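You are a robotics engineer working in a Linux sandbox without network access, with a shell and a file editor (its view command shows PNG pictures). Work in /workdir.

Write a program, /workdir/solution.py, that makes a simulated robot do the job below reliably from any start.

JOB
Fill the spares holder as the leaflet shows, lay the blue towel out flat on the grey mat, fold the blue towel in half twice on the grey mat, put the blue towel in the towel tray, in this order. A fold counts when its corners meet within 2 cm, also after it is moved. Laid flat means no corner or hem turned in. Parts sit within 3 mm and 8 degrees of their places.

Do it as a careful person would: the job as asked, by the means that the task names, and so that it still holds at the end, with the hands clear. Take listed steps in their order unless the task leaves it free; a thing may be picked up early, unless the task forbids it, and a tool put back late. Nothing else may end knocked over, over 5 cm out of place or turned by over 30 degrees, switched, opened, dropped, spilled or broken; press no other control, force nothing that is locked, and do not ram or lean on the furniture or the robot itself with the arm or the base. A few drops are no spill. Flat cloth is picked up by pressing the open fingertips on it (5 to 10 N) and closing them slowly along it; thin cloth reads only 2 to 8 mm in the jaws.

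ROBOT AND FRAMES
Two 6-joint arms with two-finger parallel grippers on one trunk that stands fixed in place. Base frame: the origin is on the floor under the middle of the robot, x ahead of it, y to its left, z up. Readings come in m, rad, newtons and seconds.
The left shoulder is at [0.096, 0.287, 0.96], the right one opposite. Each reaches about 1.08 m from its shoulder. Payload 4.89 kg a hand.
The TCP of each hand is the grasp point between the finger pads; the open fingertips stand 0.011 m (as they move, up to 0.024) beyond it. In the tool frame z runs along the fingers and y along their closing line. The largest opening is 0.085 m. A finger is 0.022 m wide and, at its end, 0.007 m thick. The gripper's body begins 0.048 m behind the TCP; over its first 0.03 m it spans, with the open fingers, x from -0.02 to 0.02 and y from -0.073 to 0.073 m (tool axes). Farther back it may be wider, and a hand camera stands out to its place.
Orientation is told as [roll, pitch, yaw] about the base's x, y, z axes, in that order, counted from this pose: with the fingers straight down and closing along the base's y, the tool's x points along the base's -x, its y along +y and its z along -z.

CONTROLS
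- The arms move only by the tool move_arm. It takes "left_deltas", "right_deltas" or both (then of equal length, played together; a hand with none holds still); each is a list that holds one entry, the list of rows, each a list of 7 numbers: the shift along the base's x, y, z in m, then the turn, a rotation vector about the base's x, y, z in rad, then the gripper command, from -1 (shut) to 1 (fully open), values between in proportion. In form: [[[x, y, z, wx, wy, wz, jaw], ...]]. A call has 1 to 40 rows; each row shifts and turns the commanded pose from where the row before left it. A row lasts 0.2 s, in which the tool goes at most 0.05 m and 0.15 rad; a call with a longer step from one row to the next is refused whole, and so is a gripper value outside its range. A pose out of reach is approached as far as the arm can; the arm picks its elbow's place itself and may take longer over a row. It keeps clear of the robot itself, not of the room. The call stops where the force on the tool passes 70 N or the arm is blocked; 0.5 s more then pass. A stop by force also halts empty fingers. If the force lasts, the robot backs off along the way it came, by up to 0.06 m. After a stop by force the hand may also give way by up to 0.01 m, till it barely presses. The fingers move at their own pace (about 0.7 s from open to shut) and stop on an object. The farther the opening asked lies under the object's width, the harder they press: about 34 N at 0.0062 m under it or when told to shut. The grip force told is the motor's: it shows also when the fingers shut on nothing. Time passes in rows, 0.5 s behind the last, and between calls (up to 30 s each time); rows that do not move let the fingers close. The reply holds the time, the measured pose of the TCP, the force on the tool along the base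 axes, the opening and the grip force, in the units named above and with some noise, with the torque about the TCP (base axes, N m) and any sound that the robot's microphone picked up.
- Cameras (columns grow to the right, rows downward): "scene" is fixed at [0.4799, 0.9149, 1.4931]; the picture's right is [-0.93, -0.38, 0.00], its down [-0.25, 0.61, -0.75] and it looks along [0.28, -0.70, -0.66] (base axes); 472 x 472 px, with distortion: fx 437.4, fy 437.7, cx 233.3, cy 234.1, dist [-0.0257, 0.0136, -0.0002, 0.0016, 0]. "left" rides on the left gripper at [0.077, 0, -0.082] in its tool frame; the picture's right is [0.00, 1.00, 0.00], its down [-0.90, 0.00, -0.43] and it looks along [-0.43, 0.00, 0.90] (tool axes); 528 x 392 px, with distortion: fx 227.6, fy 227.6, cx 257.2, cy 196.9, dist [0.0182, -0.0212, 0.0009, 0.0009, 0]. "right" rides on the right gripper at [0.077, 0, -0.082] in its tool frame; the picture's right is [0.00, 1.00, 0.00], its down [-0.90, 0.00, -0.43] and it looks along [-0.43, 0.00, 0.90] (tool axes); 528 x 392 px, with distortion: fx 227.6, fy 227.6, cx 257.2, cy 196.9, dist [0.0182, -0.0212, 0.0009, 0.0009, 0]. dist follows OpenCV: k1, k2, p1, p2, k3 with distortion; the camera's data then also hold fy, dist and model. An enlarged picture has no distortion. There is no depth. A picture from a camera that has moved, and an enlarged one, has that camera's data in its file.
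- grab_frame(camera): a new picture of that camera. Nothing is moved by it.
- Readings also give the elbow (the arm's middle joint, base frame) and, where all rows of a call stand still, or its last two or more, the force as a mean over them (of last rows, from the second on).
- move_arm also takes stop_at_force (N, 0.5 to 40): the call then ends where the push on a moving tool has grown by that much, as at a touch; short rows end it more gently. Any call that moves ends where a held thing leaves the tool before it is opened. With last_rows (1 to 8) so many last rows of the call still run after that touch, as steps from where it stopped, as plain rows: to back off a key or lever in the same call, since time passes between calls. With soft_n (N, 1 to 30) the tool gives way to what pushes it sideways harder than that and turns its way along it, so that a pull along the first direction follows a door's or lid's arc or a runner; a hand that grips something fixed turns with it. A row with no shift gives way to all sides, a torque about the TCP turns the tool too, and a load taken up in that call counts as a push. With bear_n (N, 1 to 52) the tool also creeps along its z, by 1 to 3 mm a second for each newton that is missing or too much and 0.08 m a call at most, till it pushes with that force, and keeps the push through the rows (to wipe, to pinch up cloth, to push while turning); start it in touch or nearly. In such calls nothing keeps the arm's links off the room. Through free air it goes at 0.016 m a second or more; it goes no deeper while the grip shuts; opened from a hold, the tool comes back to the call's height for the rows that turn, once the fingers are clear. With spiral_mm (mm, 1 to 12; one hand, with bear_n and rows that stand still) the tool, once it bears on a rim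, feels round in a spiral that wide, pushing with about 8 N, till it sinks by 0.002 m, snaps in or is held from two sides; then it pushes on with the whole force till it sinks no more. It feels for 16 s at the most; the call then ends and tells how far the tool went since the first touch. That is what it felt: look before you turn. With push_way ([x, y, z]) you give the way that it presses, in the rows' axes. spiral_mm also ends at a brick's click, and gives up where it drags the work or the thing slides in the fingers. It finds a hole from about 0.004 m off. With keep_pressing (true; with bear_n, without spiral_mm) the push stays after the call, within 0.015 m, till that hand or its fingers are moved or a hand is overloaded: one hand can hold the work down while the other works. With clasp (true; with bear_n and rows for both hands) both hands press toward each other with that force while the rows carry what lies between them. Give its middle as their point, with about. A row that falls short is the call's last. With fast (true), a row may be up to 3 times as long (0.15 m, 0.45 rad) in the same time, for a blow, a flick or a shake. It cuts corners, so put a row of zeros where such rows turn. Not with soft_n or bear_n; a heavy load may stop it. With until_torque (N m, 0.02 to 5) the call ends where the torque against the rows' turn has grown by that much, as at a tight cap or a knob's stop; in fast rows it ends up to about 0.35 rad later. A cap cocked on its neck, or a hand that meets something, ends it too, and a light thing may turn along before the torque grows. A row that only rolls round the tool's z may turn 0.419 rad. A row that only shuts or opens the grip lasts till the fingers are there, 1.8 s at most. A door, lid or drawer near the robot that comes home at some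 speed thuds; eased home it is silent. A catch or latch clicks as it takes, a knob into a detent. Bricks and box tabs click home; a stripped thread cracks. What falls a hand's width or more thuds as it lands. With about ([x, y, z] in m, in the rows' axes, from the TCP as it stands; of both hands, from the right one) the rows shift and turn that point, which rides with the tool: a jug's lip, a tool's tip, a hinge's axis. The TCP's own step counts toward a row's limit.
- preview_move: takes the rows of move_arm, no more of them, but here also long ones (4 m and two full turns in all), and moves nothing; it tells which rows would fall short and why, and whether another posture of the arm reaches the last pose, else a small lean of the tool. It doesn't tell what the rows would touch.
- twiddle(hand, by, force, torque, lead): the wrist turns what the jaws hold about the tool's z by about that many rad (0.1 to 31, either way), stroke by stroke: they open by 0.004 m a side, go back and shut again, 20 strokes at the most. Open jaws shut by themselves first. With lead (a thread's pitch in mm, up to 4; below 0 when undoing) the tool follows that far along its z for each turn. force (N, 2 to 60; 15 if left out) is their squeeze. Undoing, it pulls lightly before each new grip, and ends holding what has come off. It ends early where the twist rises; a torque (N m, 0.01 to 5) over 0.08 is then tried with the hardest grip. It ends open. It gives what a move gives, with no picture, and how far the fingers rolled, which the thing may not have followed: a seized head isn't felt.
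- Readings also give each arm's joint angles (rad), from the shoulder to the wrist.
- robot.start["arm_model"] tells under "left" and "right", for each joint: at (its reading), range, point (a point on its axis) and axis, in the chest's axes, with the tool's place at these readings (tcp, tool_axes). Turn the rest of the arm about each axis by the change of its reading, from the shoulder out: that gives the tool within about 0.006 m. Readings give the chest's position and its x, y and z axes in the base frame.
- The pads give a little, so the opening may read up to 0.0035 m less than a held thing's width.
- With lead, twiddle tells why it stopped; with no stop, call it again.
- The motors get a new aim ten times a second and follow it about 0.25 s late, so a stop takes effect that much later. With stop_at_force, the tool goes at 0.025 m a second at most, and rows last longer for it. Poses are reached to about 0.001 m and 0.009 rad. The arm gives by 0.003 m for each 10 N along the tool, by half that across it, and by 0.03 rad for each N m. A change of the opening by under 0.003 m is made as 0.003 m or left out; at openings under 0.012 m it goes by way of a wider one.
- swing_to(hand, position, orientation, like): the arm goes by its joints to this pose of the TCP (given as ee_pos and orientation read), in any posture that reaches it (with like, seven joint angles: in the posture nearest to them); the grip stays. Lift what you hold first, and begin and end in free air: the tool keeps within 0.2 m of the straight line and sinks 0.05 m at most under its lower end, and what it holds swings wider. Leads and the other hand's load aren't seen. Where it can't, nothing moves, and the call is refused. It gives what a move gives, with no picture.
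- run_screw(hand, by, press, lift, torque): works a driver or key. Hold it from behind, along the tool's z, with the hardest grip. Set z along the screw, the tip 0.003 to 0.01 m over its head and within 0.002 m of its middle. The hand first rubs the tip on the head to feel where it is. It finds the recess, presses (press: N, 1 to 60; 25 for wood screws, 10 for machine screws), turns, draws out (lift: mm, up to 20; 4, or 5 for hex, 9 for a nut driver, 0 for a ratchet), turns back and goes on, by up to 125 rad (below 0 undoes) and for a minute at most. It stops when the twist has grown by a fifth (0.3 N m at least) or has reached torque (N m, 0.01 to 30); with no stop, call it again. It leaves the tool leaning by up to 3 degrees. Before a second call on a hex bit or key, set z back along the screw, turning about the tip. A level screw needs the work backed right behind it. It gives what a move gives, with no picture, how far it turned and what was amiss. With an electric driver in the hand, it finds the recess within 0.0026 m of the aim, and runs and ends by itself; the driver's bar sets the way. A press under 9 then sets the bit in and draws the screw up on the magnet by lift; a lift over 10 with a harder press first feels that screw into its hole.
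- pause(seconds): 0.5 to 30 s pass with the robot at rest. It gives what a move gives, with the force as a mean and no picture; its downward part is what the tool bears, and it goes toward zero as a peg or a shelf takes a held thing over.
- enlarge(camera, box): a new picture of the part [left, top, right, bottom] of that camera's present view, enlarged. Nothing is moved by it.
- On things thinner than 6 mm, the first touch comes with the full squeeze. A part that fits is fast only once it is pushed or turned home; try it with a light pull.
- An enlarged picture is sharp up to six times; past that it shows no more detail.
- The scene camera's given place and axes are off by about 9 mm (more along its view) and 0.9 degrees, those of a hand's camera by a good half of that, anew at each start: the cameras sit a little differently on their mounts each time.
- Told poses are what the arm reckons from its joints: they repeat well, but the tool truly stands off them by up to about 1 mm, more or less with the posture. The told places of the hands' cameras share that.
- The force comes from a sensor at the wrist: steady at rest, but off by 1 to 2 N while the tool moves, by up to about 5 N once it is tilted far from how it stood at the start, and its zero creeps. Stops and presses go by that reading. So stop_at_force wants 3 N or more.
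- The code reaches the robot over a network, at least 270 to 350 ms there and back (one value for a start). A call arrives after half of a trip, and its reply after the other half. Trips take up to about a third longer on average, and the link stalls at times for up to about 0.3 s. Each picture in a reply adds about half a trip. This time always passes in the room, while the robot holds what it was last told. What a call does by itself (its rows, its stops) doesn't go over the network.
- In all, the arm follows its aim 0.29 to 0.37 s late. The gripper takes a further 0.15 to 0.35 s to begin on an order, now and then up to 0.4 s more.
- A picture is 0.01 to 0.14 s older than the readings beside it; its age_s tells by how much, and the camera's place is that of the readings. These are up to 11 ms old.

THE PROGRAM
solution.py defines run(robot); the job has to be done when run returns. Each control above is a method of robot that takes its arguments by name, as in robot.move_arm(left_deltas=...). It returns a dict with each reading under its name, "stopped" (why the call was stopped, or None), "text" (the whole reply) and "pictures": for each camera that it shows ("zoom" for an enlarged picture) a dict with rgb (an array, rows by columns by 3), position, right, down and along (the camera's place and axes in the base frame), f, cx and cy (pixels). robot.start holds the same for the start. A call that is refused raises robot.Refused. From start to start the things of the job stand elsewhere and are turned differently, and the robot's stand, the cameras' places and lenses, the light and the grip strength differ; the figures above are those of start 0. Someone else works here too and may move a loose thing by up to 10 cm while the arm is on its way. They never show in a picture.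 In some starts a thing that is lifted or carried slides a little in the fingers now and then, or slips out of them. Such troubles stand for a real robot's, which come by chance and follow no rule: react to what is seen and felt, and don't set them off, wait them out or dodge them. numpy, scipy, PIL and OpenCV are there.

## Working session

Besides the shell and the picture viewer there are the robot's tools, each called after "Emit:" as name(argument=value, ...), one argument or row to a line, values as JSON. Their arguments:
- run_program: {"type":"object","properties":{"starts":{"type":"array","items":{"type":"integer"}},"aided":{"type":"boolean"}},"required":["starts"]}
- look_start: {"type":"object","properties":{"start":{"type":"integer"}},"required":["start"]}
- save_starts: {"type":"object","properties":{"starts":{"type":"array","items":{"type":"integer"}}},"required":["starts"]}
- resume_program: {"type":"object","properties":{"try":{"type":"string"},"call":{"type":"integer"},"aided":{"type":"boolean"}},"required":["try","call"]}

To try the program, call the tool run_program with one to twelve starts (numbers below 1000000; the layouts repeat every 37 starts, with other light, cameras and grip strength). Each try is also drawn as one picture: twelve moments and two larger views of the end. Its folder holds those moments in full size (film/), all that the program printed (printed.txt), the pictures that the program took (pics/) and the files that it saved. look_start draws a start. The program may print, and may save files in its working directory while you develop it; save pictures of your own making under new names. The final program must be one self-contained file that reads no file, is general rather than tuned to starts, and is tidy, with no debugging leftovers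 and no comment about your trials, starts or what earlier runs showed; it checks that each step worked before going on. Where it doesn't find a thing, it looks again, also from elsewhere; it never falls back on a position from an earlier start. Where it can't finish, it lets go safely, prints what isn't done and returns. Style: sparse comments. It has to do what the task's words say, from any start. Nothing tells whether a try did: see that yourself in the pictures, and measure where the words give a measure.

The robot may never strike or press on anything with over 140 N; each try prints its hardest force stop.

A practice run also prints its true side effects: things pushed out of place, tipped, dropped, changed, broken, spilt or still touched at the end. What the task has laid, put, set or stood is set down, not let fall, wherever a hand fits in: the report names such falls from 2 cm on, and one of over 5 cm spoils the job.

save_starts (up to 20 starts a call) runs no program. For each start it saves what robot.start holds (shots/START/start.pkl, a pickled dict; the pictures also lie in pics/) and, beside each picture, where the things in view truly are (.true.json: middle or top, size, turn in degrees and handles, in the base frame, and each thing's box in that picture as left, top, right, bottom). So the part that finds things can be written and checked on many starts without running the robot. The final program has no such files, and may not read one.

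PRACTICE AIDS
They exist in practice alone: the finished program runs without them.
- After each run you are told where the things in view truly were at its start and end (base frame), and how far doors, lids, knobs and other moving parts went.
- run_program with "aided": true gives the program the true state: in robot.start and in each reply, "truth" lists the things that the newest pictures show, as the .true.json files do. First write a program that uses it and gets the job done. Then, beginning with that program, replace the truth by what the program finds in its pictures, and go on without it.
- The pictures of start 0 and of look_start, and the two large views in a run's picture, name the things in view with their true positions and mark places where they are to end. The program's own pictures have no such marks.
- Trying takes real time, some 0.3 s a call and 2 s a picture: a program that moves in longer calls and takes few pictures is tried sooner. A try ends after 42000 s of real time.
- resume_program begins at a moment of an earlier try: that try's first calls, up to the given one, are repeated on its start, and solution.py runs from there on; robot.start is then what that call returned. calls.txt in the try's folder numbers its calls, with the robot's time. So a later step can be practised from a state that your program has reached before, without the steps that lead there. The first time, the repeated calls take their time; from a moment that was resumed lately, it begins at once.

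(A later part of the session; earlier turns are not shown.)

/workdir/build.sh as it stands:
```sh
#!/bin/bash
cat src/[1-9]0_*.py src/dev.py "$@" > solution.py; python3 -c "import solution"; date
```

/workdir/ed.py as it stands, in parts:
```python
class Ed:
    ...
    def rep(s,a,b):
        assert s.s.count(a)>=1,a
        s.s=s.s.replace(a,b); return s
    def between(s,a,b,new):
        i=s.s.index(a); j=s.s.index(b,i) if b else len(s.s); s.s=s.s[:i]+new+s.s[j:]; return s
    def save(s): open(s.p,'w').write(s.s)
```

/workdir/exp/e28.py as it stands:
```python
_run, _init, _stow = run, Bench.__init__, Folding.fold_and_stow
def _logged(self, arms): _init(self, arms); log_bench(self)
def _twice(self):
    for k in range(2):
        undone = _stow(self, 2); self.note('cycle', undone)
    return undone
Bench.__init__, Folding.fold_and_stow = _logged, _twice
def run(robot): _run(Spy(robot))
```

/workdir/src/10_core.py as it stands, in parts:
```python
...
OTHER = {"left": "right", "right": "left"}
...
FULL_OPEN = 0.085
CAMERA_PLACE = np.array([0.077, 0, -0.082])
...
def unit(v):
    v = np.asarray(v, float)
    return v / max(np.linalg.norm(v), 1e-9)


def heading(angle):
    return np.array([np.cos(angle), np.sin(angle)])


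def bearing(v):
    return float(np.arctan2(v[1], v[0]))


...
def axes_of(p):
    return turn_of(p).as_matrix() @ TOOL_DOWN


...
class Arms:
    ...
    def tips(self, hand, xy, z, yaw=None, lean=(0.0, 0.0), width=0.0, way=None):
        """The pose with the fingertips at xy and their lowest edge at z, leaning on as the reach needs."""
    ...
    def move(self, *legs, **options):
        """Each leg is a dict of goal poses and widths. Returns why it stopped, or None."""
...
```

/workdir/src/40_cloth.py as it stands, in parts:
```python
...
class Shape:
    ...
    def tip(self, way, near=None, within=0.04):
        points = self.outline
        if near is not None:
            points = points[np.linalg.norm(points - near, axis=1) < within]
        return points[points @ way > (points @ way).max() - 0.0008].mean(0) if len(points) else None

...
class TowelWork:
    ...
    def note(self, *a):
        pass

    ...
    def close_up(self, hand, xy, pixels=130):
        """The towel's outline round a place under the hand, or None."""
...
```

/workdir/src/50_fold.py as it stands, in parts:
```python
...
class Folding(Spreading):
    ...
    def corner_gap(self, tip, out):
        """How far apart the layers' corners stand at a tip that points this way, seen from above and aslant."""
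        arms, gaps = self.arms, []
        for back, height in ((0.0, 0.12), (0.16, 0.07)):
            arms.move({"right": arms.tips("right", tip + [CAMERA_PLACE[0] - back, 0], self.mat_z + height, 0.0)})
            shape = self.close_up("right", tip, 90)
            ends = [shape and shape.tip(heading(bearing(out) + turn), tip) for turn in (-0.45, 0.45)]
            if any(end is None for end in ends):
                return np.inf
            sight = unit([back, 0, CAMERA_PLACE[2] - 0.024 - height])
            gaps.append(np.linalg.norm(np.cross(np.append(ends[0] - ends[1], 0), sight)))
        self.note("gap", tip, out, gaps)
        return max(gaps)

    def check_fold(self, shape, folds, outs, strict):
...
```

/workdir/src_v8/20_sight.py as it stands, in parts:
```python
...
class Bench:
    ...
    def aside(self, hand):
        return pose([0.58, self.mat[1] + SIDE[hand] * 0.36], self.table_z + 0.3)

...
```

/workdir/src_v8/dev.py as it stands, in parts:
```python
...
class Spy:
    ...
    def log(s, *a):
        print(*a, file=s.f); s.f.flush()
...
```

```bash
cd /workdir && cp /tmp/t8.py t_tmp.py && python3 t_tmp.py; grep '^# gap\|^# box\|enlarge' /tmp/m/log.txt | cut -c1-200 | head -24
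```

```text
(0.871, 0.1)
chk1 0.275 0.313 TROUBLE the towel's corners don't meet
chk2 0.275 0.313 TROUBLE the towel's corners don't meet
5 enlarge wall 0 t 3.0 {'camera': 'right', 'box': [122, 71, 382, 266]} TEXT  towel [[0, 0, 0], [0, 0, 0], [0, 0, 0], [0, 0, 0]] open 1 top 0
16 enlarge wall 1 t 12.0 {'camera': 'left', 'box': [134, 63, 394, 258]} TEXT  towel [[0, 0, 0], [0, 0, 0], [0, 0, 0], [0, 0, 0]] open 1 top 0
107 enlarge wall 6 t 96.0 {'camera': 'left', 'box': [131, 131, 391, 326]} TEXT  towel [[0, 0, 0], [0, 0, 0], [0, 0, 0], [0, 0, 0]] open 1 top 0
109 enlarge wall 7 t 97.0 {'camera': 'left', 'box': [132, 131, 392, 326]} TEXT  towel [[0, 0, 0], [0, 0, 0], [0, 0, 0], [0, 0, 0]] open 1 top 0
# box 113 [139.3 314.7] 0.5032
115 enlarge wall 7 t 101.0 {'camera': 'right', 'box': [38, 0, 218, 135]} TEXT  towel [[0, 0, 0], [0, 0, 0], [0, 0, 0], [0, 0, 0]] open 1 top 0
130 enlarge wall 8 t 114.0 {'camera': 'left', 'box': [144, 133, 404, 328]} TEXT  towel [[0, 0, 0], [0, 0, 0], [0, 0, 0], [0, 0, 0]] open 1 top 0
134 enlarge wall 8 t 117.0 {'camera': 'left', 'box': [144, 133, 404, 328]} TEXT  towel [[0, 0, 0], [0, 0, 0], [0, 0, 0], [0, 0, 0]] open 1 top 0
# box 139 [139.3 158.4] 0.2527
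141 enlarge wall 9 t 122.0 {'camera': 'right', 'box': [38, 0, 218, 135]} TEXT  towel [[0, 0, 0], [0, 0, 0], [0, 0, 0], [0, 0, 0]] open 1 top 0
147 enlarge wall 9 t 125.0 {'camera': 'right', 'box': [118, 69, 378, 264]} TEXT  towel [[0, 0, 0], [0, 0, 0], [0, 0, 0], [0, 0, 0]] open 1 top 0
# box 157 [142. 161.] 0.2663
159 enlarge wall 10 t 135.0 {'camera': 'right', 'box': [157, 0, 337, 135]} TEXT  towel [[0, 0, 0], [0, 0, 0], [0, 0, 0], [0, 0, 0]] open 1 top 0
161 enlarge wall 10 t 136.0 {'camera': 'right', 'box': [171, 197, 351, 332]} TEXT  towel [[0, 0, 0], [0, 0, 0], [0, 0, 0], [0, 0, 0]] open 1 top 0
# gap 161 [ 0.9408 -0.175 ] [-0.7071  0.7071] [np.float64(0.0010606601717798223), np.float64(0.0010662772090441384)]
168 enlarge wall 11 t 141.0 {'camera': 'right', 'box': [122, 71, 382, 266]} TEXT  towel [[0, 0, 0], [0, 0, 0], [0, 0, 0], [0, 0, 0]] open 1 top 0
179 enlarge wall 11 t 150.0 {'camera': 'left', 'box': [134, 63, 394, 258]} TEXT  towel [[0, 0, 0], [0, 0, 0], [0, 0, 0], [0, 0, 0]] open 1 top 0
278 enlarge wall 16 t 242.0 {'camera': 'left', 'box': [131, 131, 391, 326]} TEXT  towel [[0, 0, 0], [0, 0, 0], [0, 0, 0], [0, 0, 0]] open 1 top 0
280 enlarge wall 16 t 243.0 {'camera': 'left', 'box': [131, 131, 391, 326]} TEXT  towel [[0, 0, 0], [0, 0, 0], [0, 0, 0], [0, 0, 0]] open 1 top 0
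# box 284 [158.4 277.2] 0.5034
286 enlarge wall 17 t 247.0 {'camera': 'right', 'box': [86, 0, 266, 135]} TEXT  towel [[0, 0, 0], [0, 0, 0], [0, 0, 0], [0, 0, 0]] open 1 top 0
288 enlarge wall 17 t 248.0 {'camera': 'right', 'box': [162, 181, 342, 316]} TEXT  towel [[0, 0, 0], [0, 0, 0], [0, 0, 0], [0, 0, 0]] open 1 top 0
# gap 288 [0.821 0.236] [0. 1.] [np.float64(0.001315307843138685), np.float64(0.0011099101100939576)]
290 enlarge wall 17 t 249.0 {'camera': 'right', 'box': [172, 19, 352, 154]} TEXT  towel [[0, 0, 0], [0, 0, 0], [0, 0, 0], [0, 0, 0]] open 1 top 0
```

```bash
cd /workdir && python3 - <<'EOF'
from ed import Ed
e=Ed('src/50_fold.py')
e.between("        arms, gaps = self.arms, []","        self.note(\"gap\"",'''        arms, gaps = self.arms, []
        hand = "left" if tip[1] > 0.12 else "right"
        for back, height in ((0.01, 0.12), (0.16, 0.07)):
            p = arms.tips(hand, tip + [CAMERA_PLACE[0] - back, 0], self.mat_z + height, 0.0)
            arms.move({hand: p, hand + "_width": FULL_OPEN, OTHER[hand]: self.bench.aside(OTHER[hand])})
            shape = self.close_up(hand, tip, 90)
            ends = [shape and shape.tip(heading(bearing(out) + turn), tip) for turn in (-0.45, 0.45)]
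            if any(end is None for end in ends):
                return np.inf
            sight = unit(p[:3] + axes_of(p) @ CAMERA_PLACE - [*tip, self.mat_z])
            gaps.append(np.linalg.norm(np.cross(np.append(ends[0] - ends[1], 0), sight)))
''').rep('self.note("gap", tip, out, gaps)','self.note("gap", np.round(np.array(gaps) * 1000), "@", tip, out)').save()
EOF
./build.sh exp/e28.py; python3 t_dry8.py 2>&1 | tail -40
```

```text
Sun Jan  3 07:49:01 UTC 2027
(0.871, -0.1)
(0.871, 0.1)
(0.871, 0)
(0.821, 0.0)
(0.821, -0.1)
(0.821, 0.1)
```

Emit:
run_program(
  starts=[8,9,10,11,12,13,14,15,19,22,23,24],
  aided=true,
)

```text
start 8: the program ran to its end; ended at 1227 s after 513 calls; force stops 0; side effects: none; picture: runs/032_start8/film.png
truly, at the start (base frame, m): wide torch cup middle [0.668, 0.314, 0.764], turned 2.0 degrees; wide torch cup middle [0.735, 0.473, 0.764], turned -166.0 degrees; gas lens middle [0.837, 0.515, 0.762], turned -136.0 degrees; gas lens middle [0.695, 0.389, 0.762], turned -129.0 degrees; gas lens middle [0.754, 0.272, 0.762], turned 14.0 degrees; small torch cup middle [0.851, 0.206, 0.763], turned 160.0 degrees; small torch cup middle [0.758, 0.397, 0.763], turned -149.0 degrees; small torch cup middle [0.74, 0.517, 0.763], turned -92.0 degrees; torch back cap middle [0.634, 0.241, 0.761], turned -77.0 degrees; torch back cap middle [0.641, 0.416, 0.761], turned 123.0 degrees; blue towel middle [0.725, -0.329, 0.756], its own corners [[0.701, -0.334, 0.741], [0.698, -0.406, 0.758], [0.691, -0.37, 0.768], [0.801, -0.249, 0.741]], 28% lying open; grey mat top [0.821, 0.0, 0.744], turned -90.0 degrees; towel tray top [0.971, -0.345, 0.744], turned -90.0 degrees
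truly, at the end (base frame, m): wide torch cup middle [0.896, 0.422, 0.769], turned 12.0 degrees; wide torch cup middle [0.894, 0.374, 0.769], turned 99.0 degrees; gas lens middle [0.896, 0.329, 0.767], turned -145.0 degrees; gas lens middle [0.895, 0.246, 0.767], turned -120.0 degrees; gas lens middle [0.896, 0.287, 0.767], turned 15.0 degrees; small torch cup middle [0.847, 0.334, 0.769], turned 169.0 degrees; small torch cup middle [0.847, 0.422, 0.769], turned -146.0 degrees; small torch cup middle [0.846, 0.378, 0.769], turned -102.0 degrees; torch back cap middle [0.848, 0.289, 0.766], turned -69.0 degrees; torch back cap middle [0.848, 0.246, 0.766], turned 112.0 degrees; blue towel middle [0.986, -0.357, 0.748], its own corners [[0.909, -0.294, 0.754], [0.909, -0.29, 0.752], [0.907, -0.291, 0.746], [0.911, -0.3, 0.754]], 26% lying open; grey mat top [0.821, 0.0, 0.744], turned -90.0 degrees; towel tray top [0.971, -0.345, 0.744], turned -90.0 degrees
Starting over, because the towel's corners don't meet.
The job is done.

start 9: the program ran to its end; ended at 1064 s after 450 calls; force stops 0; side effects: none; picture: runs/032_start9/film.png
truly, at the start (base frame, m): wide torch cup middle [0.809, 0.452, 0.764], turned 16.0 degrees; wide torch cup middle [0.639, 0.214, 0.764], turned 86.0 degrees; gas lens middle [0.701, 0.32, 0.762], turned -171.0 degrees; gas lens middle [0.759, 0.366, 0.762], turned 137.0 degrees; gas lens middle [0.697, 0.508, 0.762], turned 137.0 degrees; small torch cup middle [0.652, 0.315, 0.763], turned -34.0 degrees; small torch cup middle [0.719, 0.279, 0.763], turned -32.0 degrees; small torch cup middle [0.697, 0.184, 0.763], turned 146.0 degrees; torch back cap middle [0.783, 0.27, 0.761], turned 87.0 degrees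; torch back cap middle [0.762, 0.195, 0.761], turned 42.0 degrees; blue towel middle [0.739, -0.404, 0.757], its own corners [[0.717, -0.408, 0.741], [0.687, -0.466, 0.755], [0.683, -0.451, 0.759], [0.837, -0.312, 0.741]], 26% lying open; grey mat top [0.821, -0.05, 0.744], turned -90.0 degrees; towel tray top [0.971, -0.395, 0.744], turned -90.0 degrees
truly, at the end (base frame, m): wide torch cup middle [0.896, 0.325, 0.769], turned -43.0 degrees; wide torch cup middle [0.896, 0.372, 0.769], turned 103.0 degrees; gas lens middle [0.895, 0.195, 0.767], turned -146.0 degrees; gas lens middle [0.895, 0.237, 0.767], turned 140.0 degrees; gas lens middle [0.895, 0.279, 0.767], turned 133.0 degrees; small torch cup middle [0.846, 0.328, 0.769], turned -30.0 degrees; small torch cup middle [0.848, 0.373, 0.769], turned -23.0 degrees; small torch cup middle [0.846, 0.284, 0.769], turned 168.0 degrees; torch back cap middle [0.847, 0.195, 0.766], turned 83.0 degrees; torch back cap middle [0.848, 0.24, 0.766], turned 47.0 degrees; blue towel middle [0.98, -0.408, 0.749], its own corners [[0.908, -0.34, 0.755], [0.907, -0.344, 0.746], [0.907, -0.337, 0.745], [0.91, -0.349, 0.759]], 25% lying open; grey mat top [0.821, -0.05, 0.744], turned -90.0 degrees; towel tray top [0.971, -0.395, 0.744], turned -90.0 degrees
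The job is done.

start 10: the program ran to its end; ended at 1803 s after 759 calls; force stops 0; side effects: none; picture: runs/032_start10/film.png
truly, at the start (base frame, m): wide torch cup middle [0.689, 0.389, 0.764], turned 172.0 degrees; wide torch cup middle [0.741, 0.451, 0.764], turned 10.0 degrees; gas lens middle [0.707, 0.284, 0.762], turned 6.0 degrees; gas lens middle [0.858, 0.496, 0.762], turned -151.0 degrees; gas lens middle [0.779, 0.27, 0.762], turned 70.0 degrees; small torch cup middle [0.723, 0.338, 0.763], turned 122.0 degrees; small torch cup middle [0.731, 0.377, 0.763], turned 90.0 degrees; small torch cup middle [0.651, 0.24, 0.763], turned -68.0 degrees; torch back cap middle [0.652, 0.329, 0.761], turned -102.0 degrees; torch back cap middle [0.687, 0.466, 0.761], turned -123.0 degrees; blue towel middle [0.738, -0.354, 0.757], its own corners [[0.721, -0.36, 0.741], [0.684, -0.41, 0.756], [0.687, -0.392, 0.76], [0.81, -0.264, 0.741]], 25% lying open; grey mat top [0.821, 0.0, 0.744], turned -90.0 degrees; towel tray top [0.973, -0.331, 0.744], turned -90.0 degrees; towel tray middle [0.973, -0.331, 0.755], turned -90.0 degrees
truly, at the end (base frame, m): wide torch cup middle [0.894, 0.375, 0.769], turned 122.0 degrees; wide torch cup middle [0.896, 0.422, 0.769], turned 9.0 degrees; gas lens middle [0.895, 0.246, 0.767], turned 11.0 degrees; gas lens middle [0.895, 0.329, 0.767], turned -161.0 degrees; gas lens middle [0.896, 0.288, 0.767], turned 73.0 degrees; small torch cup middle [0.846, 0.378, 0.769], turned 77.0 degrees; small torch cup middle [0.848, 0.335, 0.769], turned 89.0 degrees; small torch cup middle [0.848, 0.423, 0.769], turned -51.0 degrees; torch back cap middle [0.848, 0.29, 0.766], turned -102.0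 degrees; torch back cap middle [0.848, 0.246, 0.766], turned -139.0 degrees; blue towel middle [0.966, -0.332, 0.749], its own corners [[0.899, -0.258, 0.749], [0.899, -0.26, 0.748], [0.905, -0.258, 0.758], [0.902, -0.257, 0.759]], 26% lying open; grey mat top [0.821, 0.0, 0.744], turned -90.0 degrees; towel tray top [0.973, -0.331, 0.744], turned -90.0 degrees
Starting over, because the towel is no longer where it lay.
Starting over, because the towel's corners don't meet.
The job is done.

start 11: the program ran to its end; ended at 1671 s after 697 calls; force stops 0; side effects: none; picture: runs/032_start11/film.png
truly, at the start (base frame, m): wide torch cup middle [0.916, 0.502, 0.764], turned 17.0 degrees; wide torch cup middle [0.635, 0.382, 0.764], turned 23.0 degrees; gas lens middle [0.654, 0.265, 0.762], turned 2.0 degrees; gas lens middle [0.754, 0.248, 0.762], turned 51.0 degrees; gas lens middle [0.727, 0.38, 0.762], turned 128.0 degrees; small torch cup middle [0.684, 0.41, 0.763], turned -1.0 degrees; small torch cup middle [0.761, 0.293, 0.763], turned -43.0 degrees; small torch cup middle [0.72, 0.337, 0.763], turned -170.0 degrees; torch back cap middle [0.652, 0.226, 0.761], turned 134.0 degrees; torch back cap middle [0.752, 0.465, 0.761], turned -42.0 degrees; blue towel middle [0.727, -0.34, 0.757], its own corners [[0.705, -0.339, 0.741], [0.665, -0.396, 0.755], [0.669, -0.358, 0.768], [0.821, -0.258, 0.741]], 26% lying open; grey mat top [0.821, 0.0, 0.744], turned -90.0 degrees; towel tray top [0.971, -0.345, 0.744], turned -90.0 degrees
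truly, at the end (base frame, m): wide torch cup middle [0.896, 0.423, 0.769], turned 12.0 degrees; wide torch cup middle [0.896, 0.376, 0.769], turned -25.0 degrees; gas lens middle [0.895, 0.289, 0.767], turned 57.0 degrees; gas lens middle [0.894, 0.33, 0.767], turned 62.0 degrees; gas lens middle [0.895, 0.247, 0.767], turned 81.0 degrees; small torch cup middle [0.847, 0.422, 0.769], turned 0.0 degrees; small torch cup middle [0.846, 0.378, 0.769], turned -35.0 degrees; small torch cup middle [0.848, 0.335, 0.769], turned -168.0 degrees; torch back cap middle [0.847, 0.289, 0.766], turned 143.0 degrees; torch back cap middle [0.847, 0.246, 0.766], turned 44.0 degrees; blue towel middle [0.982, -0.362, 0.749], its own corners [[0.921, -0.284, 0.753], [0.995, -0.367, 0.747], [0.918, -0.281, 0.753], [0.912, -0.286, 0.745]], 26% lying open; grey mat top [0.821, 0.0, 0.744], turned -90.0 degrees; towel tray top [0.971, -0.345, 0.744], turned -90.0 degrees
holder: the back cap slipped from the fingers
Starting over, because the towel is no longer where it lay.
The job is done.

start 12: the program ran to its end; ended at 1182 s after 486 calls; force stops 0; side effects: none; picture: runs/032_start12/film.png
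truly, at the start (base frame, m): wide torch cup middle [0.714, 0.247, 0.764], turned -164.0 degrees; wide torch cup middle [0.702, 0.401, 0.764], turned -145.0 degrees; gas lens middle [0.719, 0.324, 0.762], turned -139.0 degrees; gas lens middle [0.833, 0.334, 0.762], turned -134.0 degrees; gas lens middle [0.721, 0.149, 0.762], turned 71.0 degrees; small torch cup middle [0.901, 0.365, 0.763], turned -31.0 degrees; small torch cup middle [0.81, 0.186, 0.763], turned 43.0 degrees; small torch cup middle [0.765, 0.3, 0.763], turned -9.0 degrees; torch back cap middle [0.853, 0.413, 0.761], turned 40.0 degrees; torch back cap middle [0.812, 0.227, 0.761], turned 82.0 degrees; blue towel middle [0.797, -0.514, 0.756], its own corners [[0.767, -0.522, 0.741], [0.74, -0.575, 0.767], [0.753, -0.545, 0.762], [0.863, -0.417, 0.741]], 28% lying open; grey mat top [0.871, -0.1, 0.744], turned -90.0 degrees; towel tray top [1.021, -0.445, 0.744], turned -90.0 degrees
truly, at the end (base frame, m): wide torch cup middle [0.945, 0.275, 0.769], turned 152.0 degrees; wide torch cup middle [0.946, 0.323, 0.769], turned -149.0 degrees; gas lens middle [0.946, 0.229, 0.767], turned -131.0 degrees; gas lens middle [0.946, 0.145, 0.767], turned 19.0 degrees; gas lens middle [0.946, 0.187, 0.767], turned 96.0 degrees; small torch cup middle [0.897, 0.234, 0.769], turned -34.0 degrees; small torch cup middle [0.898, 0.278, 0.769], turned 80.0 degrees; small torch cup middle [0.898, 0.323, 0.769], turned -5.0 degrees; torch back cap middle [0.898, 0.146, 0.766], turned 22.0 degrees; torch back cap middle [0.898, 0.19, 0.766], turned 81.0 degrees; blue towel middle [1.017, -0.445, 0.749], its own corners [[0.954, -0.381, 0.758], [0.945, -0.368, 0.745], [0.95, -0.367, 0.752], [0.95, -0.381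, 0.757]], 27% lying open; grey mat top [0.871, -0.1, 0.744], turned -90.0 degrees; towel tray top [1.021, -0.445, 0.744], turned -90.0 degrees
holder: the gas lens slipped from the fingers
holder: the gas lens slipped from the fingers
The job is done.

start 13: the program ran to its end; ended at 1835 s after 767 calls; force stops 0; side effects: none; picture: runs/032_start13/film.png
truly, at the start (base frame, m): wide torch cup middle [0.681, 0.172, 0.764], turned -5.0 degrees; wide torch cup middle [0.804, 0.175, 0.764], turned 165.0 degrees; gas lens middle [1.019, 0.408, 0.762], turned -10.0 degrees; gas lens middle [0.8, 0.269, 0.762], turned -66.0 degrees; gas lens middle [0.738, 0.233, 0.762], turned -155.0 degrees; small torch cup middle [0.716, 0.283, 0.763], turned -84.0 degrees; small torch cup middle [0.788, 0.226, 0.763], turned -172.0 degrees; small torch cup middle [0.691, 0.231, 0.763], turned 41.0 degrees; torch back cap middle [0.846, 0.182, 0.761], turned 9.0 degrees; torch back cap middle [0.759, 0.368, 0.761], turned 25.0 degrees; blue towel middle [0.753, -0.431, 0.755], its own corners [[0.729, -0.438, 0.741], [0.697, -0.497, 0.755], [0.7, -0.474, 0.755], [0.839, -0.344, 0.741]], 27% lying open; grey mat top [0.871, -0.05, 0.744], turned -90.0 degrees; towel tray top [1.021, -0.395, 0.744], turned -90.0 degrees
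truly, at the end (base frame, m): wide torch cup middle [0.944, 0.325, 0.769], turned -31.0 degrees; wide torch cup middle [0.946, 0.373, 0.769], turned -180.0 degrees; gas lens middle [0.944, 0.195, 0.767], turned -10.0 degrees; gas lens middle [0.945, 0.238, 0.767], turned -104.0 degrees; gas lens middle [0.946, 0.279, 0.767], turned -139.0 degrees; small torch cup middle [0.898, 0.284, 0.769], turned -71.0 degrees; small torch cup middle [0.898, 0.372, 0.769], turned -159.0 degrees; small torch cup middle [0.898, 0.329, 0.768], turned 52.0 degrees; torch back cap middle [0.898, 0.24, 0.766], turned 14.0 degrees; torch back cap middle [0.898, 0.196, 0.766], turned 14.0 degrees; blue towel middle [1.018, -0.41, 0.748], its own corners [[0.95, -0.335, 0.753], [0.949, -0.342, 0.75], [0.951, -0.34, 0.761], [0.952, -0.338, 0.759]], 26% lying open; grey mat top [0.871, -0.05, 0.744], turned -90.0 degrees; towel tray top [1.021, -0.395, 0.744], turned -90.0 degrees
holder: the wide cup is no longer where it was
Starting over, because no corner of the towel was found.
The job is done.

start 14: the program ran to its end; ended at 1059 s after 444 calls; force stops 0; side effects: none; picture: runs/032_start14/film.png
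truly, at the start (base frame, m): wide torch cup middle [0.689, 0.318, 0.764], turned -164.0 degrees; wide torch cup middle [0.764, 0.204, 0.764], turned 88.0 degrees; gas lens middle [0.812, 0.445, 0.762], turned 85.0 degrees; gas lens middle [0.687, 0.417, 0.762], turned 85.0 degrees; gas lens middle [0.639, 0.178, 0.762], turned 112.0 degrees; small torch cup middle [0.705, 0.246, 0.763], turned -45.0 degrees; small torch cup middle [0.69, 0.176, 0.763], turned -102.0 degrees; small torch cup middle [0.701, 0.367, 0.763], turned -17.0 degrees; torch back cap middle [0.631, 0.338, 0.761], turned -112.0 degrees; torch back cap middle [0.784, 0.38, 0.761], turned -36.0 degrees; blue towel middle [0.717, -0.387, 0.757], its own corners [[0.698, -0.396, 0.741], [0.691, -0.466, 0.765], [0.684, -0.381, 0.772], [0.794, -0.292, 0.741]], 27% lying open; grey mat top [0.821, -0.05, 0.744], turned -90.0 degrees; towel tray top [0.971, -0.395, 0.744], turned -90.0 degrees
truly, at the end (base frame, m): wide torch cup middle [0.896, 0.325, 0.769], turned 109.0 degrees; wide torch cup middle [0.896, 0.372, 0.769], turned 98.0 degrees; gas lens middle [0.896, 0.196, 0.767], turned 80.0 degrees; gas lens middle [0.895, 0.237, 0.767], turned 86.0 degrees; gas lens middle [0.896, 0.28, 0.767], turned 142.0 degrees; small torch cup middle [0.846, 0.284, 0.769], turned -29.0 degrees; small torch cup middle [0.848, 0.373, 0.769], turned -83.0 degrees; small torch cup middle [0.848, 0.328, 0.769], turned -17.0 degrees; torch back cap middle [0.848, 0.24, 0.766], turned -116.0 degrees; torch back cap middle [0.848, 0.196, 0.766], turned -49.0 degrees; blue towel middle [0.951, -0.398, 0.748], its own corners [[0.873, -0.343, 0.754], [0.869, -0.338, 0.745], [0.872, -0.337, 0.75], [0.87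, -0.339, 0.751]], 26% lying open; grey mat top [0.821, -0.05, 0.744], turned -90.0 degrees; towel tray top [0.971, -0.395, 0.744], turned -90.0 degrees
holder: the wide cup is no longer where it was
Starting over, because the towel slipped from the right hand.
Starting over, because the towel is no longer where it lay.
The job is done.

start 15: the program ran to its end; ended at 1235 s after 515 calls; force stops 0; side effects: none; picture: runs/032_start15/film.png
truly, at the start (base frame, m): wide torch cup middle [0.655, 0.475, 0.764], turned 8.0 degrees; wide torch cup middle [0.709, 0.324, 0.764], turned 55.0 degrees; gas lens middle [0.797, 0.291, 0.762], turned 13.0 degrees; gas lens middle [0.698, 0.388, 0.762], turned -3.0 degrees; gas lens middle [0.641, 0.328, 0.762], turned -56.0 degrees; small torch cup middle [0.767, 0.446, 0.763], turned -177.0 degrees; small torch cup middle [0.791, 0.368, 0.763], turned 146.0 degrees; small torch cup middle [0.66, 0.287, 0.763], turned 174.0 degrees; torch back cap middle [0.922, 0.565, 0.761], turned 83.0 degrees; torch back cap middle [0.763, 0.525, 0.761], turned -90.0 degrees; blue towel middle [0.709, -0.289, 0.758], its own corners [[0.686, -0.294, 0.741], [0.665, -0.356, 0.759], [0.686, -0.27, 0.778], [0.816, -0.231, 0.741]], 26% lying open; grey mat top [0.821, 0.05, 0.744], turned -90.0 degrees; towel tray top [0.971, -0.295, 0.744], turned -90.0 degrees
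truly, at the end (base frame, m): wide torch cup middle [0.895, 0.425, 0.769], turned 63.0 degrees; wide torch cup middle [0.896, 0.473, 0.769], turned 67.0 degrees; gas lens middle [0.896, 0.379, 0.767], turned 26.0 degrees; gas lens middle [0.895, 0.338, 0.767], turned 5.0 degrees; gas lens middle [0.894, 0.296, 0.767], turned -33.0 degrees; small torch cup middle [0.848, 0.429, 0.769], turned -178.0 degrees; small torch cup middle [0.848, 0.473, 0.769], turned 155.0 degrees; small torch cup middle [0.848, 0.385, 0.769], turned -175.0 degrees; torch back cap middle [0.847, 0.34, 0.766], turned 68.0 degrees; torch back cap middle [0.848, 0.296, 0.766], turned -107.0 degrees; blue towel middle [0.989, -0.31, 0.749], its own corners [[0.924, -0.231, 0.749], [0.938, -0.247, 0.757], [0.925, -0.237, 0.745], [0.926, -0.24, 0.747]], 25% lying open; grey mat top [0.821, 0.05, 0.744], turned -90.0 degrees; towel tray top [0.971, -0.295, 0.744], turned -90.0 degrees
The job is done.

start 19: the program ran to its end; ended at 2025 s after 882 calls; force stops 1, the hardest at 102 N; side effects: none; picture: runs/032_start19/film.png
truly, at the start (base frame, m): wide torch cup middle [0.651, 0.367, 0.764], turned 50.0 degrees; wide torch cup middle [0.776, 0.382, 0.764], turned 86.0 degrees; gas lens middle [0.706, 0.47, 0.762], turned -30.0 degrees; gas lens middle [0.63, 0.444, 0.762], turned -24.0 degrees; gas lens middle [0.736, 0.28, 0.762], turned -95.0 degrees; small torch cup middle [0.667, 0.316, 0.763], turned -151.0 degrees; small torch cup middle [0.706, 0.597, 0.763], turned -159.0 degrees; small torch cup middle [0.708, 0.326, 0.763], turned 24.0 degrees; torch back cap middle [0.963, 0.502, 0.761], turned -1.0 degrees; torch back cap middle [0.66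, 0.523, 0.761], turned 165.0 degrees; blue towel middle [0.719, -0.338, 0.756], its own corners [[0.696, -0.332, 0.741], [0.666, -0.412, 0.741], [0.664, -0.367, 0.754], [0.836, -0.295, 0.741]], 29% lying open; grey mat top [0.821, 0.05, 0.744], turned -90.0 degrees; towel tray top [0.971, -0.295, 0.744], turned -90.0 degrees
truly, at the end (base frame, m): wide torch cup middle [0.896, 0.425, 0.769], turned 120.0 degrees; wide torch cup middle [0.896, 0.473, 0.769], turned 93.0 degrees; gas lens middle [0.896, 0.379, 0.767], turned -31.0 degrees; gas lens middle [0.895, 0.295, 0.767], turned -34.0 degrees; gas lens middle [0.896, 0.337, 0.767], turned -88.0 degrees; small torch cup middle [0.848, 0.473, 0.768], turned -157.0 degrees; small torch cup middle [0.848, 0.429, 0.769], turned -173.0 degrees; small torch cup middle [0.848, 0.384, 0.769], turned 10.0 degrees; torch back cap middle [0.848, 0.296, 0.766], turned -15.0 degrees; torch back cap middle [0.848, 0.339, 0.766], turned 150.0 degrees; blue towel middle [0.809, 0.016, 0.747], its own corners [[0.674, -0.133, 0.748], [0.663, 0.133, 0.76], [0.89, 0.157, 0.768], [0.921, -0.091, 0.759]], 87% lying open; grey mat top [0.821, 0.05, 0.744], turned -90.0 degrees; towel tray top [1.011, -0.322, 0.744], turned -87.0 degrees
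Starting over, because the towel is no longer where it lay.
Starting over, because the hands would get in each other's way.
Starting over, because the hands would get in each other's way.
Starting over, because the overhanging corners would not be picked up.
Starting over, because the towel slipped from the right hand.
Not done: lay the towel out flat; fold the towel in half twice; put the towel in the tray.

start 22: the program ran to its end; ended at 1952 s after 816 calls; force stops 0; side effects: none; picture: runs/032_start22/film.png
truly, at the start (base frame, m): wide torch cup middle [0.68, 0.539, 0.764], turned -71.0 degrees; wide torch cup middle [0.771, 0.273, 0.764], turned 85.0 degrees; gas lens middle [0.701, 0.261, 0.762], turned 63.0 degrees; gas lens middle [0.662, 0.408, 0.762], turned -151.0 degrees; gas lens middle [0.729, 0.329, 0.762], turned -11.0 degrees; small torch cup middle [0.671, 0.476, 0.763], turned 123.0 degrees; small torch cup middle [0.629, 0.33, 0.763], turned 175.0 degrees; small torch cup middle [0.632, 0.251, 0.763], turned -32.0 degrees; torch back cap middle [0.844, 0.516, 0.761], turned 131.0 degrees; torch back cap middle [0.612, 0.427, 0.761], turned -170.0 degrees; blue towel middle [0.734, -0.358, 0.756], its own corners [[0.715, -0.361, 0.741], [0.682, -0.417, 0.749], [0.677, -0.409, 0.755], [0.836, -0.282, 0.741]], 26% lying open; grey mat top [0.821, 0.0, 0.744], turned -90.0 degrees; towel tray top [0.971, -0.345, 0.744], turned -90.0 degrees
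truly, at the end (base frame, m): wide torch cup middle [0.896, 0.423, 0.769], turned -80.0 degrees; wide torch cup middle [0.895, 0.374, 0.769], turned 44.0 degrees; gas lens middle [0.896, 0.245, 0.767], turned 82.0 degrees; gas lens middle [0.895, 0.33, 0.767], turned -144.0 degrees; gas lens middle [0.896, 0.287, 0.767], turned -8.0 degrees; small torch cup middle [0.847, 0.422, 0.769], turned 120.0 degrees; small torch cup middle [0.848, 0.379, 0.769], turned -178.0 degrees; small torch cup middle [0.848, 0.335, 0.769], turned -21.0 degrees; torch back cap middle [0.847, 0.245, 0.766], turned 112.0 degrees; torch back cap middle [0.847, 0.289, 0.766], turned -179.0 degrees; blue towel middle [0.968, -0.361, 0.749], its own corners [[0.898, -0.289, 0.752], [0.907, -0.293, 0.754], [0.891, -0.295, 0.745], [0.893, -0.301, 0.75]], 26% lying open; grey mat top [0.821, 0.0, 0.744], turned -90.0 degrees; towel tray top [0.971, -0.345, 0.744], turned -90.0 degrees
Starting over, because the towel's corners don't meet.
The job is done.

start 23: the program ran to its end; ended at 1271 s after 529 calls; force stops 0; side effects: none; picture: runs/032_start23/film.png
truly, at the start (base frame, m): wide torch cup middle [0.803, 0.283, 0.764], turned 79.0 degrees; wide torch cup middle [0.65, 0.269, 0.764], turned 125.0 degrees; gas lens middle [0.742, 0.404, 0.762], turned 53.0 degrees; gas lens middle [0.757, 0.348, 0.762], turned 148.0 degrees; gas lens middle [0.718, 0.24, 0.762], turned -37.0 degrees; small torch cup middle [0.713, 0.469, 0.763], turned 61.0 degrees; small torch cup middle [0.654, 0.393, 0.763], turned -126.0 degrees; small torch cup middle [0.65, 0.219, 0.763], turned -43.0 degrees; torch back cap middle [0.697, 0.288, 0.761], turned -157.0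 degrees; torch back cap middle [0.913, 0.51, 0.761], turned 166.0 degrees; blue towel middle [0.725, -0.362, 0.756], its own corners [[0.705, -0.361, 0.741], [0.671, -0.416, 0.75], [0.672, -0.403, 0.753], [0.812, -0.284, 0.741]], 25% lying open; grey mat top [0.821, 0.0, 0.744], turned -90.0 degrees; towel tray top [0.971, -0.345, 0.744], turned -90.0 degrees; towel tray middle [0.971, -0.345, 0.755], turned -90.0 degrees
truly, at the end (base frame, m): wide torch cup middle [0.894, 0.422, 0.769], turned 80.0 degrees; wide torch cup middle [0.896, 0.375, 0.769], turned 116.0 degrees; gas lens middle [0.896, 0.287, 0.767], turned 57.0 degrees; gas lens middle [0.895, 0.329, 0.767], turned 150.0 degrees; gas lens middle [0.896, 0.246, 0.767], turned -20.0 degrees; small torch cup middle [0.847, 0.378, 0.768], turned 54.0 degrees; small torch cup middle [0.848, 0.335, 0.769], turned -129.0 degrees; small torch cup middle [0.848, 0.423, 0.769], turned -24.0 degrees; torch back cap middle [0.848, 0.289, 0.766], turned -154.0 degrees; torch back cap middle [0.847, 0.245, 0.766], turned 148.0 degrees; blue towel middle [0.989, -0.364, 0.749], its own corners [[0.935, -0.283, 0.749], [0.935, -0.285, 0.753], [0.931, -0.283, 0.758], [0.93, -0.286, 0.759]], 25% lying open; grey mat top [0.821, 0.0, 0.744], turned -90.0 degrees; towel tray top [0.971, -0.345, 0.744], turned -90.0 degrees
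Starting over, because the towel's corners don't meet.
The job is done.

start 24: the program ran to its end; ended at 1890 s after 768 calls; force stops 0; side effects: none; picture: runs/032_start24/film.png
truly, at the start (base frame, m): wide torch cup middle [0.724, 0.254, 0.764], turned 167.0 degrees; wide torch cup middle [0.67, 0.266, 0.764], turned -26.0 degrees; gas lens middle [0.61, 0.237, 0.762], turned -8.0 degrees; gas lens middle [0.925, 0.508, 0.762], turned -173.0 degrees; gas lens middle [0.696, 0.449, 0.762], turned -105.0 degrees; small torch cup middle [0.779, 0.294, 0.763], turned 145.0 degrees; small torch cup middle [0.649, 0.316, 0.763], turned -123.0 degrees; small torch cup middle [0.786, 0.387, 0.763], turned -22.0 degrees; torch back cap middle [0.679, 0.509, 0.761], turned 56.0 degrees; torch back cap middle [0.635, 0.37, 0.761], turned -144.0 degrees; blue towel middle [0.716, -0.39, 0.758], its own corners [[0.684, -0.401, 0.741], [0.691, -0.473, 0.748], [0.67, -0.412, 0.765], [0.815, -0.335, 0.741]], 25% lying open; grey mat top [0.821, 0.0, 0.744], turned -90.0 degrees; towel tray top [0.971, -0.345, 0.744], turned -90.0 degrees; towel tray middle [0.971, -0.345, 0.755], turned -90.0 degrees
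truly, at the end (base frame, m): wide torch cup middle [0.895, 0.374, 0.769], turned 127.0 degrees; wide torch cup middle [0.896, 0.423, 0.769], turned -11.0 degrees; gas lens middle [0.895, 0.288, 0.767], turned 1.0 degrees; gas lens middle [0.896, 0.329, 0.767], turned 174.0 degrees; gas lens middle [0.896, 0.245, 0.767], turned -105.0 degrees; small torch cup middle [0.848, 0.379, 0.769], turned 152.0 degrees; small torch cup middle [0.848, 0.422, 0.769], turned -112.0 degrees; small torch cup middle [0.847, 0.334, 0.769], turned -26.0 degrees; torch back cap middle [0.847, 0.245, 0.766], turned 36.0 degrees; torch back cap middle [0.848, 0.29, 0.766], turned -148.0 degrees; blue towel middle [0.976, -0.353, 0.748], its own corners [[0.911, -0.284, 0.75], [0.91, -0.288, 0.745], [0.91, -0.277, 0.752], [0.919, -0.288, 0.754]], 26% lying open; grey mat top [0.821, 0.0, 0.744], turned -90.0 degrees; towel tray top [0.971, -0.345, 0.744], turned -90.0 degrees
Starting over, because the towel slipped from the right hand.
Starting over, because the towel is not wholly in the tray.
The job is done.
```

```bash
cd /workdir && cat > res.py <<'EOF'
"""res.py RUN [starts] -> compact story per start"""
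import sys,glob,re
ds=sorted(glob.glob(f'runs/{sys.argv[1]}_start*'),key=lambda d:int(d.split('start')[1]))
for d in ds:
    s=d.split('start')[1]
    if sys.argv[2:] and s not in sys.argv[2:]: continue
    o=[];wall=0
    for l in open(d+'/log.txt'):
        w=l.split()
        if w[0]!='#':
            if 'wall' in w: wall=w[w.index('wall')+1]
            if 'STOP' in l and ('70 N' in l or 'blocked' in l): o.append(f'FORCE@{w[0]}')
            continue
        k=w[1]
        if k=='survey':
            if 'FLAT' in l: o.append('F'+w[6][-2:])
            elif float(w[4])>.68: o.append(w[4][:4].replace('0.','.'))
        elif k=='length': o.append('L%.0f'%(float(w[3])*1000))
        elif k=='turned': o.append('T')
        elif k=='ironed': o.append('i')
        elif k=='trouble': o.append('<%s %s>'%(w[2],' '.join(w[-3:])))
        elif k=='result':
            g=eval(re.search(r'gaps (\[.*?\])',l).group(1)); o.append({'fold1':f'\n   f1@{w[3]} {g[0]},{g[1]}','fold2':f'| f2@{w[3]} {g[-1]}','tray':f'| tr@{w[3]} {g[-1]}'}[w[2]])
        elif k=='box':
            v=re.findall(r'[\d.]+',l)[1:]; o.append('%.0fx%.0f/%.0f'%(float(v[0]),float(v[1]),float(v[2])*1000))
        elif k=='gap': o.append('('+','.join(re.findall(r'\d+',l.split('[')[1].split(']')[0]))+')')
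        elif k=='cycle': o.append('END' if '[]' in l else 'END-UNDONE')
    print(f'== {s} ({wall}s):',' '.join(o))
EOF
python3 res.py 032
```

```text
== 8 (2856s): L348 .99 1.00 T F.0 
   f1@222 16,17 159x296/519 (18,13) <226 corners don't meet> L266 L349 .96 F99 T F.0 
   f1@332 6,19 140x333/520 (3,5) (20,20) | f2@362 20 143x167/258 (16,20) | tr@378 19 148x165/265 (7,2) END L365 .92 .97 T F.0 
   f1@461 2,6 161x283/517 (1,1) (4,2) | f2@491 14 140x164/259 (10,1) | tr@507 13 141x170/261 (3,1) END
== 9 (2555s): L333 L332 .96 .97 T F99 
   f1@241 4,23 141x324/515 (1,4) (6,1) | f2@271 14 146x161/260 (5,11) | tr@287 15 149x157/255 (1,2) END L357 .74 .70 .70 T F99 
   f1@398 9,13 162x283/513 (6,1) (1,1) | f2@428 17 138x161/252 (6,2) | tr@444 19 138x168/256 (2,2) END
== 10 (4615s): L335 .98 .97 T F.0 
   f1@223 3,11 163x286/526 (5,10) (10,1) | f2@253 23 140x166/262 (16,7) | tr@269 24 144x166/260 (7,5) END L281 <294 where it lay> L278 L360 .98 1.00 T F99 
   f1@407 13,23 142x333/524 (1,12) (35,10) <415 corners don't meet> L309 L352 L321 L325 L323 L335 .83 i .87 .78 .78 T .94 F97 T F99 
   f1@707 8,13 141x328/518 (2,11) (1,1) | f2@737 14 144x164/261 (12,14) | tr@753 12 148x160/258 (5,6) END
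== 11 (4132s): <123 from the fingers> L361 .98 .99 T F.0 
   f1@251 3,7 160x285/516 (2,3) (2,1) | f2@281 12 139x163/252 (4,2) | tr@297 11 142x166/259 (2,1) END L372 L366 L348 L378 .79 <526 where it lay> .77 L342 .83 i .83 .93 .88 T .86 .86 T F99 
   f1@645 14,25 140x332/511 (11,14) (3,7) | f2@675 114 144x162/255 (2,15) | tr@691 116 147x161/261 (11,12) END
== 12 (2463s): <63 from the fingers> <108 from the fingers> L347 .86 .92 T F99 
   f1@294 5,6 143x327/518 (5,3) (1,1) | f2@324 9 144x164/261 (9,5) | tr@340 9 146x158/255 (2,1) END L355 .99 1.00 T F.0 
   f1@434 6,7 161x285/517 (2,3) (3,1) | f2@464 16 138x168/250 (15,7) | tr@480 20 145x173/268 (4,2) END
== 13 (4433s): <29 where it was> L366 .99 .99 T F.0 
   f1@234 5,6 162x286/520 (7,6) (3,1) | f2@264 21 141x166/260 (15,6) | tr@280 21 142x169/265 (1,1) END L282 L259 L257 L244 <350 towel was found> L334 L333 .70 L344 .89 i .91 .90 T 1.00 i F99 1.00 T 1.01 .98 .94 T .93 i .92 .91 T 1.00 L356 .70 T .91 i .94 .92 T F98 
   f1@715 6,11 141x325/511 (1,3) (3,1) | f2@745 16 144x162/258 (1,8) | tr@761 11 147x162/258 (2,12) END
== 14 (2440s): <29 where it was> L349 .98 1.00 T F.0 
   f1@233 2,6 161x286/519 (3,2) (2,1) | f2@263 11 136x165/254 (1,4) | tr@279 10 138x167/255 (3,3) END <294 the right hand> <304 where it lay> L340 .89 .97 T F.0 
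   f1@392 6,12 160x286/519 (3,7) (2,2) | f2@422 9 139x164/257 (6,5) | tr@438 11 140x166/253 (4,2) END
== 15 (3105s): L344 .98 .99 T F.0 
   f1@223 5,5 162x286/521 (3,3) (2,1) | f2@253 7 137x164/252 (6,5) | tr@269 9 139x167/254 (3,2) END L382 L370 L370 .83 i .86 .97 T F99 
   f1@463 13,19 142x325/514 (1,1) (3,2) | f2@493 21 146x168/260 (3,2) | tr@509 23 148x161/260 (2,8) END
== 19 (5495s): L351 .99 .99 T F.0 
   f1@224 2,10 162x286/516 (3,6) (7,1) | f2@254 12 140x165/255 (10,10) | tr@270 11 142x168/254 (2,2) END <293 where it lay> L299 L373 L346 <412 each other's way> L325 L347 <484 each other's way> L338 L317 L311 L319 .76 .71 <632 be picked up> L364 <698 the right hand> L366 L342 .83 i .84 .89 .88 T .98 i .97 .92 T .91 i .87 .85 T END-UNDONE
== 22 (4919s): L361 .98 1.00 T F.0 
   f1@222 18,18 160x299/526 <222 corners don't meet> L261 L266 L290 L335 .91 .87 T F99 
   f1@364 9,12 142x330/515 (2,2) (2,1) | f2@394 25 144x164/259 (4,14) | tr@410 33 148x164/265 (3,2) END L296 L304 L310 L328 .73 L339 L285 L326 L374 .97 i .97 .97 T 1.00 i .90 .90 T F99 
   f1@764 7,9 144x325/518 (6,4) (2,2) | f2@794 12 144x165/256 (2,2) | tr@810 18 151x159/264 (11,12) END
== 23 (3064s): L364 .95 .98 T F99 
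   f1@216 16,17 158x296/518 <216 corners don't meet> L267 L341 .91 .94 T F99 
   f1@328 6,17 162x283/518 (7,5) (2,1) | f2@358 16 140x164/253 (9,15) | tr@374 15 140x168/256 (3,6) END L360 .88 i .90 .91 T F99 
   f1@477 2,17 142x324/515 (2,3) (3,1) | f2@507 10 144x159/253 (3,3) | tr@523 12 149x158/252 (1,8) END
== 24 (4762s): L327 L373 .91 L374 <249 the right hand> L240 L287 L365 .95 .99 T F.0 
   f1@374 9,14 161x288/519 (2,9) (4,2) | f2@404 17 141x163/253 (3,13) | tr@420 17 141x164/254 (1,4) END L269 L282 L360 .81 i .82 .82 T 1.00 i F.0 F.0 T F99 
   f1@575 5,9 161x286/522 (3,5) (7,8) | f2@605 15 145x168/267 (12,11) | tr@621 14 <621 in the tray> L359 .99 i .99 1.00 T F.0 
   f1@716 10,19 142x325/521 (3,6) (2,7) | f2@746 15 142x173/258 (11,13) | tr@762 14 147x161/256 (4,14) END
```

```bash
cd /workdir && for s in 8 9 10 11 12 13 14 15 19 22 23 24; do echo "== $s"; grep -h '^# stage \(hung\|laid\)\|^# result\|^# overhang [0-9]* [0-9.-]* [0-9]\|^# grip.*clamp.*)\]$' runs/032_start$s/log.txt | grep -v "right" | sed -E "s/^# //; s/stage //; s/result //; s/gaps \[[^]]*\]//; s/[,']//g; s/ +/ /g; s/\[ /[/g; s/\] \[/|/g; s/[][]//g; s/overhang [0-9]+ ([0-9-]+).*/o\1/; s/grip.*left ([0-9.]+).*/w\1/; s/(hung|laid|fold1|fold2|tray) [0-9]+/\1/" | grep -v '^fold2' | tr '\n' ' ' | sed 's/ hung/\nhung/g; s/hung/h/g; s/laid/L/g; s/fold1/F/g'; echo; done
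```

```text
== 8
h -3 8 17|1 14 1 L 12 12 0|-6 16 2 F 0 1 -4|0 4 1|16 4 1|7 16 -3
h -1 1 -1|-8 16 -8 L -4 6 0|-13 9 3 F 3 -17 -7|-1 1 -4|-1 3 1|-3 -3 1 o15 w0.0023 tray -73 72 17|-83 72 7|-80 78 2|-82 69 1
h -12 -6 -3|1 3 -5 L 1 -4 5|1 0 -1 F 1 3 -12|-2 1 6|0 4 1|2 2 -13 o18 w0.0023 tray -59 48 10|-59 52 8|-61 51 2|-57 42 10 
== 9
h -7 0 5|-21 11 0 L 2 -1 3|-1 7 22 F 1 1 -15|5 7 7|-1 1 4|-2 3 1 o19 w0.0025 tray -72 67 16|-72 69 5|-70 68 4|-73 70 1
h 4 15 -1|-8 -2 3 L 4 12 0|-3 -4 8 F -1 0 -5|-11 -1 1|0 5 1|4 1 -13 o21 w0.0025 tray -62 56 11|-63 52 2|-63 59 1|-60 47 15 
== 10
h 1 1 -4|-1 10 4 L 2 2 0|-4 8 7 F 0 2 -12|0 4 1|-3 4 1|3 10 -5 o20 w0.0023 tray -75 28 17|-74 44 1|-72 46 1|-78 33 14
h -16 10 -2|-2 32 1 L -5 9 9|-9 22 -1 F -5 1 10|-8 -8 1|2 0 -13|12 21 -12
h -14 6 -1|-13 13 5 L 0 4 8|4 12 4 F -9 2 11|-11 -1 4|-1 0 -5|9 8 -3 o20 w0.0027 tray -73 76 5|-73 74 4|-67 76 14|-70 77 15 
== 11
h -27 3 2|-2 8 7 L -3 1 1|2 5 4 F 0 2 -13|0 0 0|-1 3 1|5 4 -8 o21 w0.0025 tray -95 47 10|-96 53 3|-93 52 4|-95 57 6
h -24 17 1|1 23 3 L 3 13 12|-5 25 1 F -1 0 -1|13 21 -2|-3 0 10|-13 -3 0 o12 w0.002 tray -47 60 8|27 -23 2|-50 63 8|-56 58 0 
== 12
h 2 5 -2|-32 2 1 L 1 4 0|-1 -1 6 F 0 3 3|-5 1 3|-1 1 -4|1 1 -10 o20 w0.0024 tray -67 69 1|-66 69 3|-67 69 5|-65 64 8
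h -10 0 2|-1 7 3 L 1 -2 7|-1 5 4 F 1 2 -13|-2 3 1|-3 1 8|4 6 -9 o19 w0.0024 tray -64 65 14|-73 78 1|-68 79 8|-68 65 13 
== 13
h 5 5 -3|-4 7 4 L 4 3 0|-1 4 4 F 2 1 -12|4 2 1|-1 3 1|4 4 -7 o22 w0.0024 tray -88 55 12|-95 71 1|-95 71 3|-89 56 9
h -6 8 0|-30 3 3 L -3 4 3|-1 6 8 F -4 -2 9|-6 -7 6|3 2 -13|7 7 -4 o22 w0.0024 tray -68 61 9|-69 54 6|-67 56 17|-66 58 15 
== 14
h -4 0 6|-2 8 10 L -1 0 2|2 4 4 F 1 2 -12|0 2 2|-1 2 4|5 2 -8 o21 w0.0024 tray -77 49 12|-78 53 3|-77 52 4|-77 51 10
h -8 3 4|-5 9 3 L 1 1 7|1 5 10 F 0 1 -9|-4 1 1|-2 0 7|4 3 2 o22 w0.0024 tray -93 51 10|-97 56 1|-94 57 6|-96 55 7 
== 15
h -14 -1 -2|-2 5 3 L -1 -1 5|0 3 4 F -2 1 -9|-2 0 1|-3 0 6|0 4 -5 o21 w0.0025 tray -78 73 7|-78 80 1|-74 79 4|-79 77 4
h -28 -7 7|4 13 9 L 7 -7 10|14 13 -3 F -1 1 -9|18 0 -12|0 3 1|-4 -6 9 o21 w0.0028 tray -46 63 5|-32 47 13|-45 57 1|-44 54 3 
== 19
h -4 -1 8|1 10 3 L 0 0 2|-4 9 3 F 1 1 -7|-3 3 1|-3 3 3|5 10 -4 o20 w0.0024 tray -96 56 12|-95 55 1|-93 56 2|-99 56 9 
== 22
h -6 8 15|-4 18 4 L 13 13 0|-1 18 5 F 0 2 -8|0 3 1|18 3 1|12 15 -3
h -20 3 -3|-1 9 5 L -11 0 0|5 5 7 F 0 1 -8|7 1 -3|-1 3 1|8 -5 1 o23 w0.0029 tray -70 73 26|-67 83 22|-82 92 2|-83 87 2
h -14 -4 -3|-1 10 -1 L -4 -8 3|6 2 -1 F -2 0 0|4 -3 0|1 3 1|-7 0 4 o21 w0.0024 tray -72 57 8|-63 53 10|-79 51 1|-77 45 6 
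== 23
h -19 18 12|2 16 5 L 11 13 4|-1 16 4 F 0 1 -8|-17 1 1|0 2 5|10 13 -3
h 1 2 2|-16 8 6 L 6 3 0|1 6 15 F -5 3 3|4 5 8|-1 0 -7|1 2 4 o19 w0.0028 tray -80 40 6|-79 42 7|-76 39 19|-79 42 5
h -18 -8 5|0 3 -6 L 7 -6 14|0 -1 -1 F -4 1 5|-6 -8 19|1 1 -12|1 0 -14 o20 w0.0024 tray -33 63 5|-33 61 9|-37 63 14|-38 60 15 
== 24
h -16 -4 4|-4 8 4 L 1 -5 12|-2 8 4 F -1 2 -4|-4 1 2|-7 -3 15|3 9 -1 o18 w0.0023 tray -57 45 16|-59 56 3|-50 49 16|-58 46 13
h -3 1 -1|-11 -1 1 L -4 0 3|-6 3 6 F -1 2 1|-7 -2 12|-4 -5 9|1 -4 -5 o20 w0.0023 tray -53 40 4|-49 32 6|-48 31 4|-43 44 6
h -21 3 1|3 17 9 L -2 4 9|8 18 -1 F -3 0 10|-4 -4 1|0 0 0|18 7 -1 o18 w0.0023 tray -57 60 6|-58 56 1|-58 67 8|-49 56 10 
```

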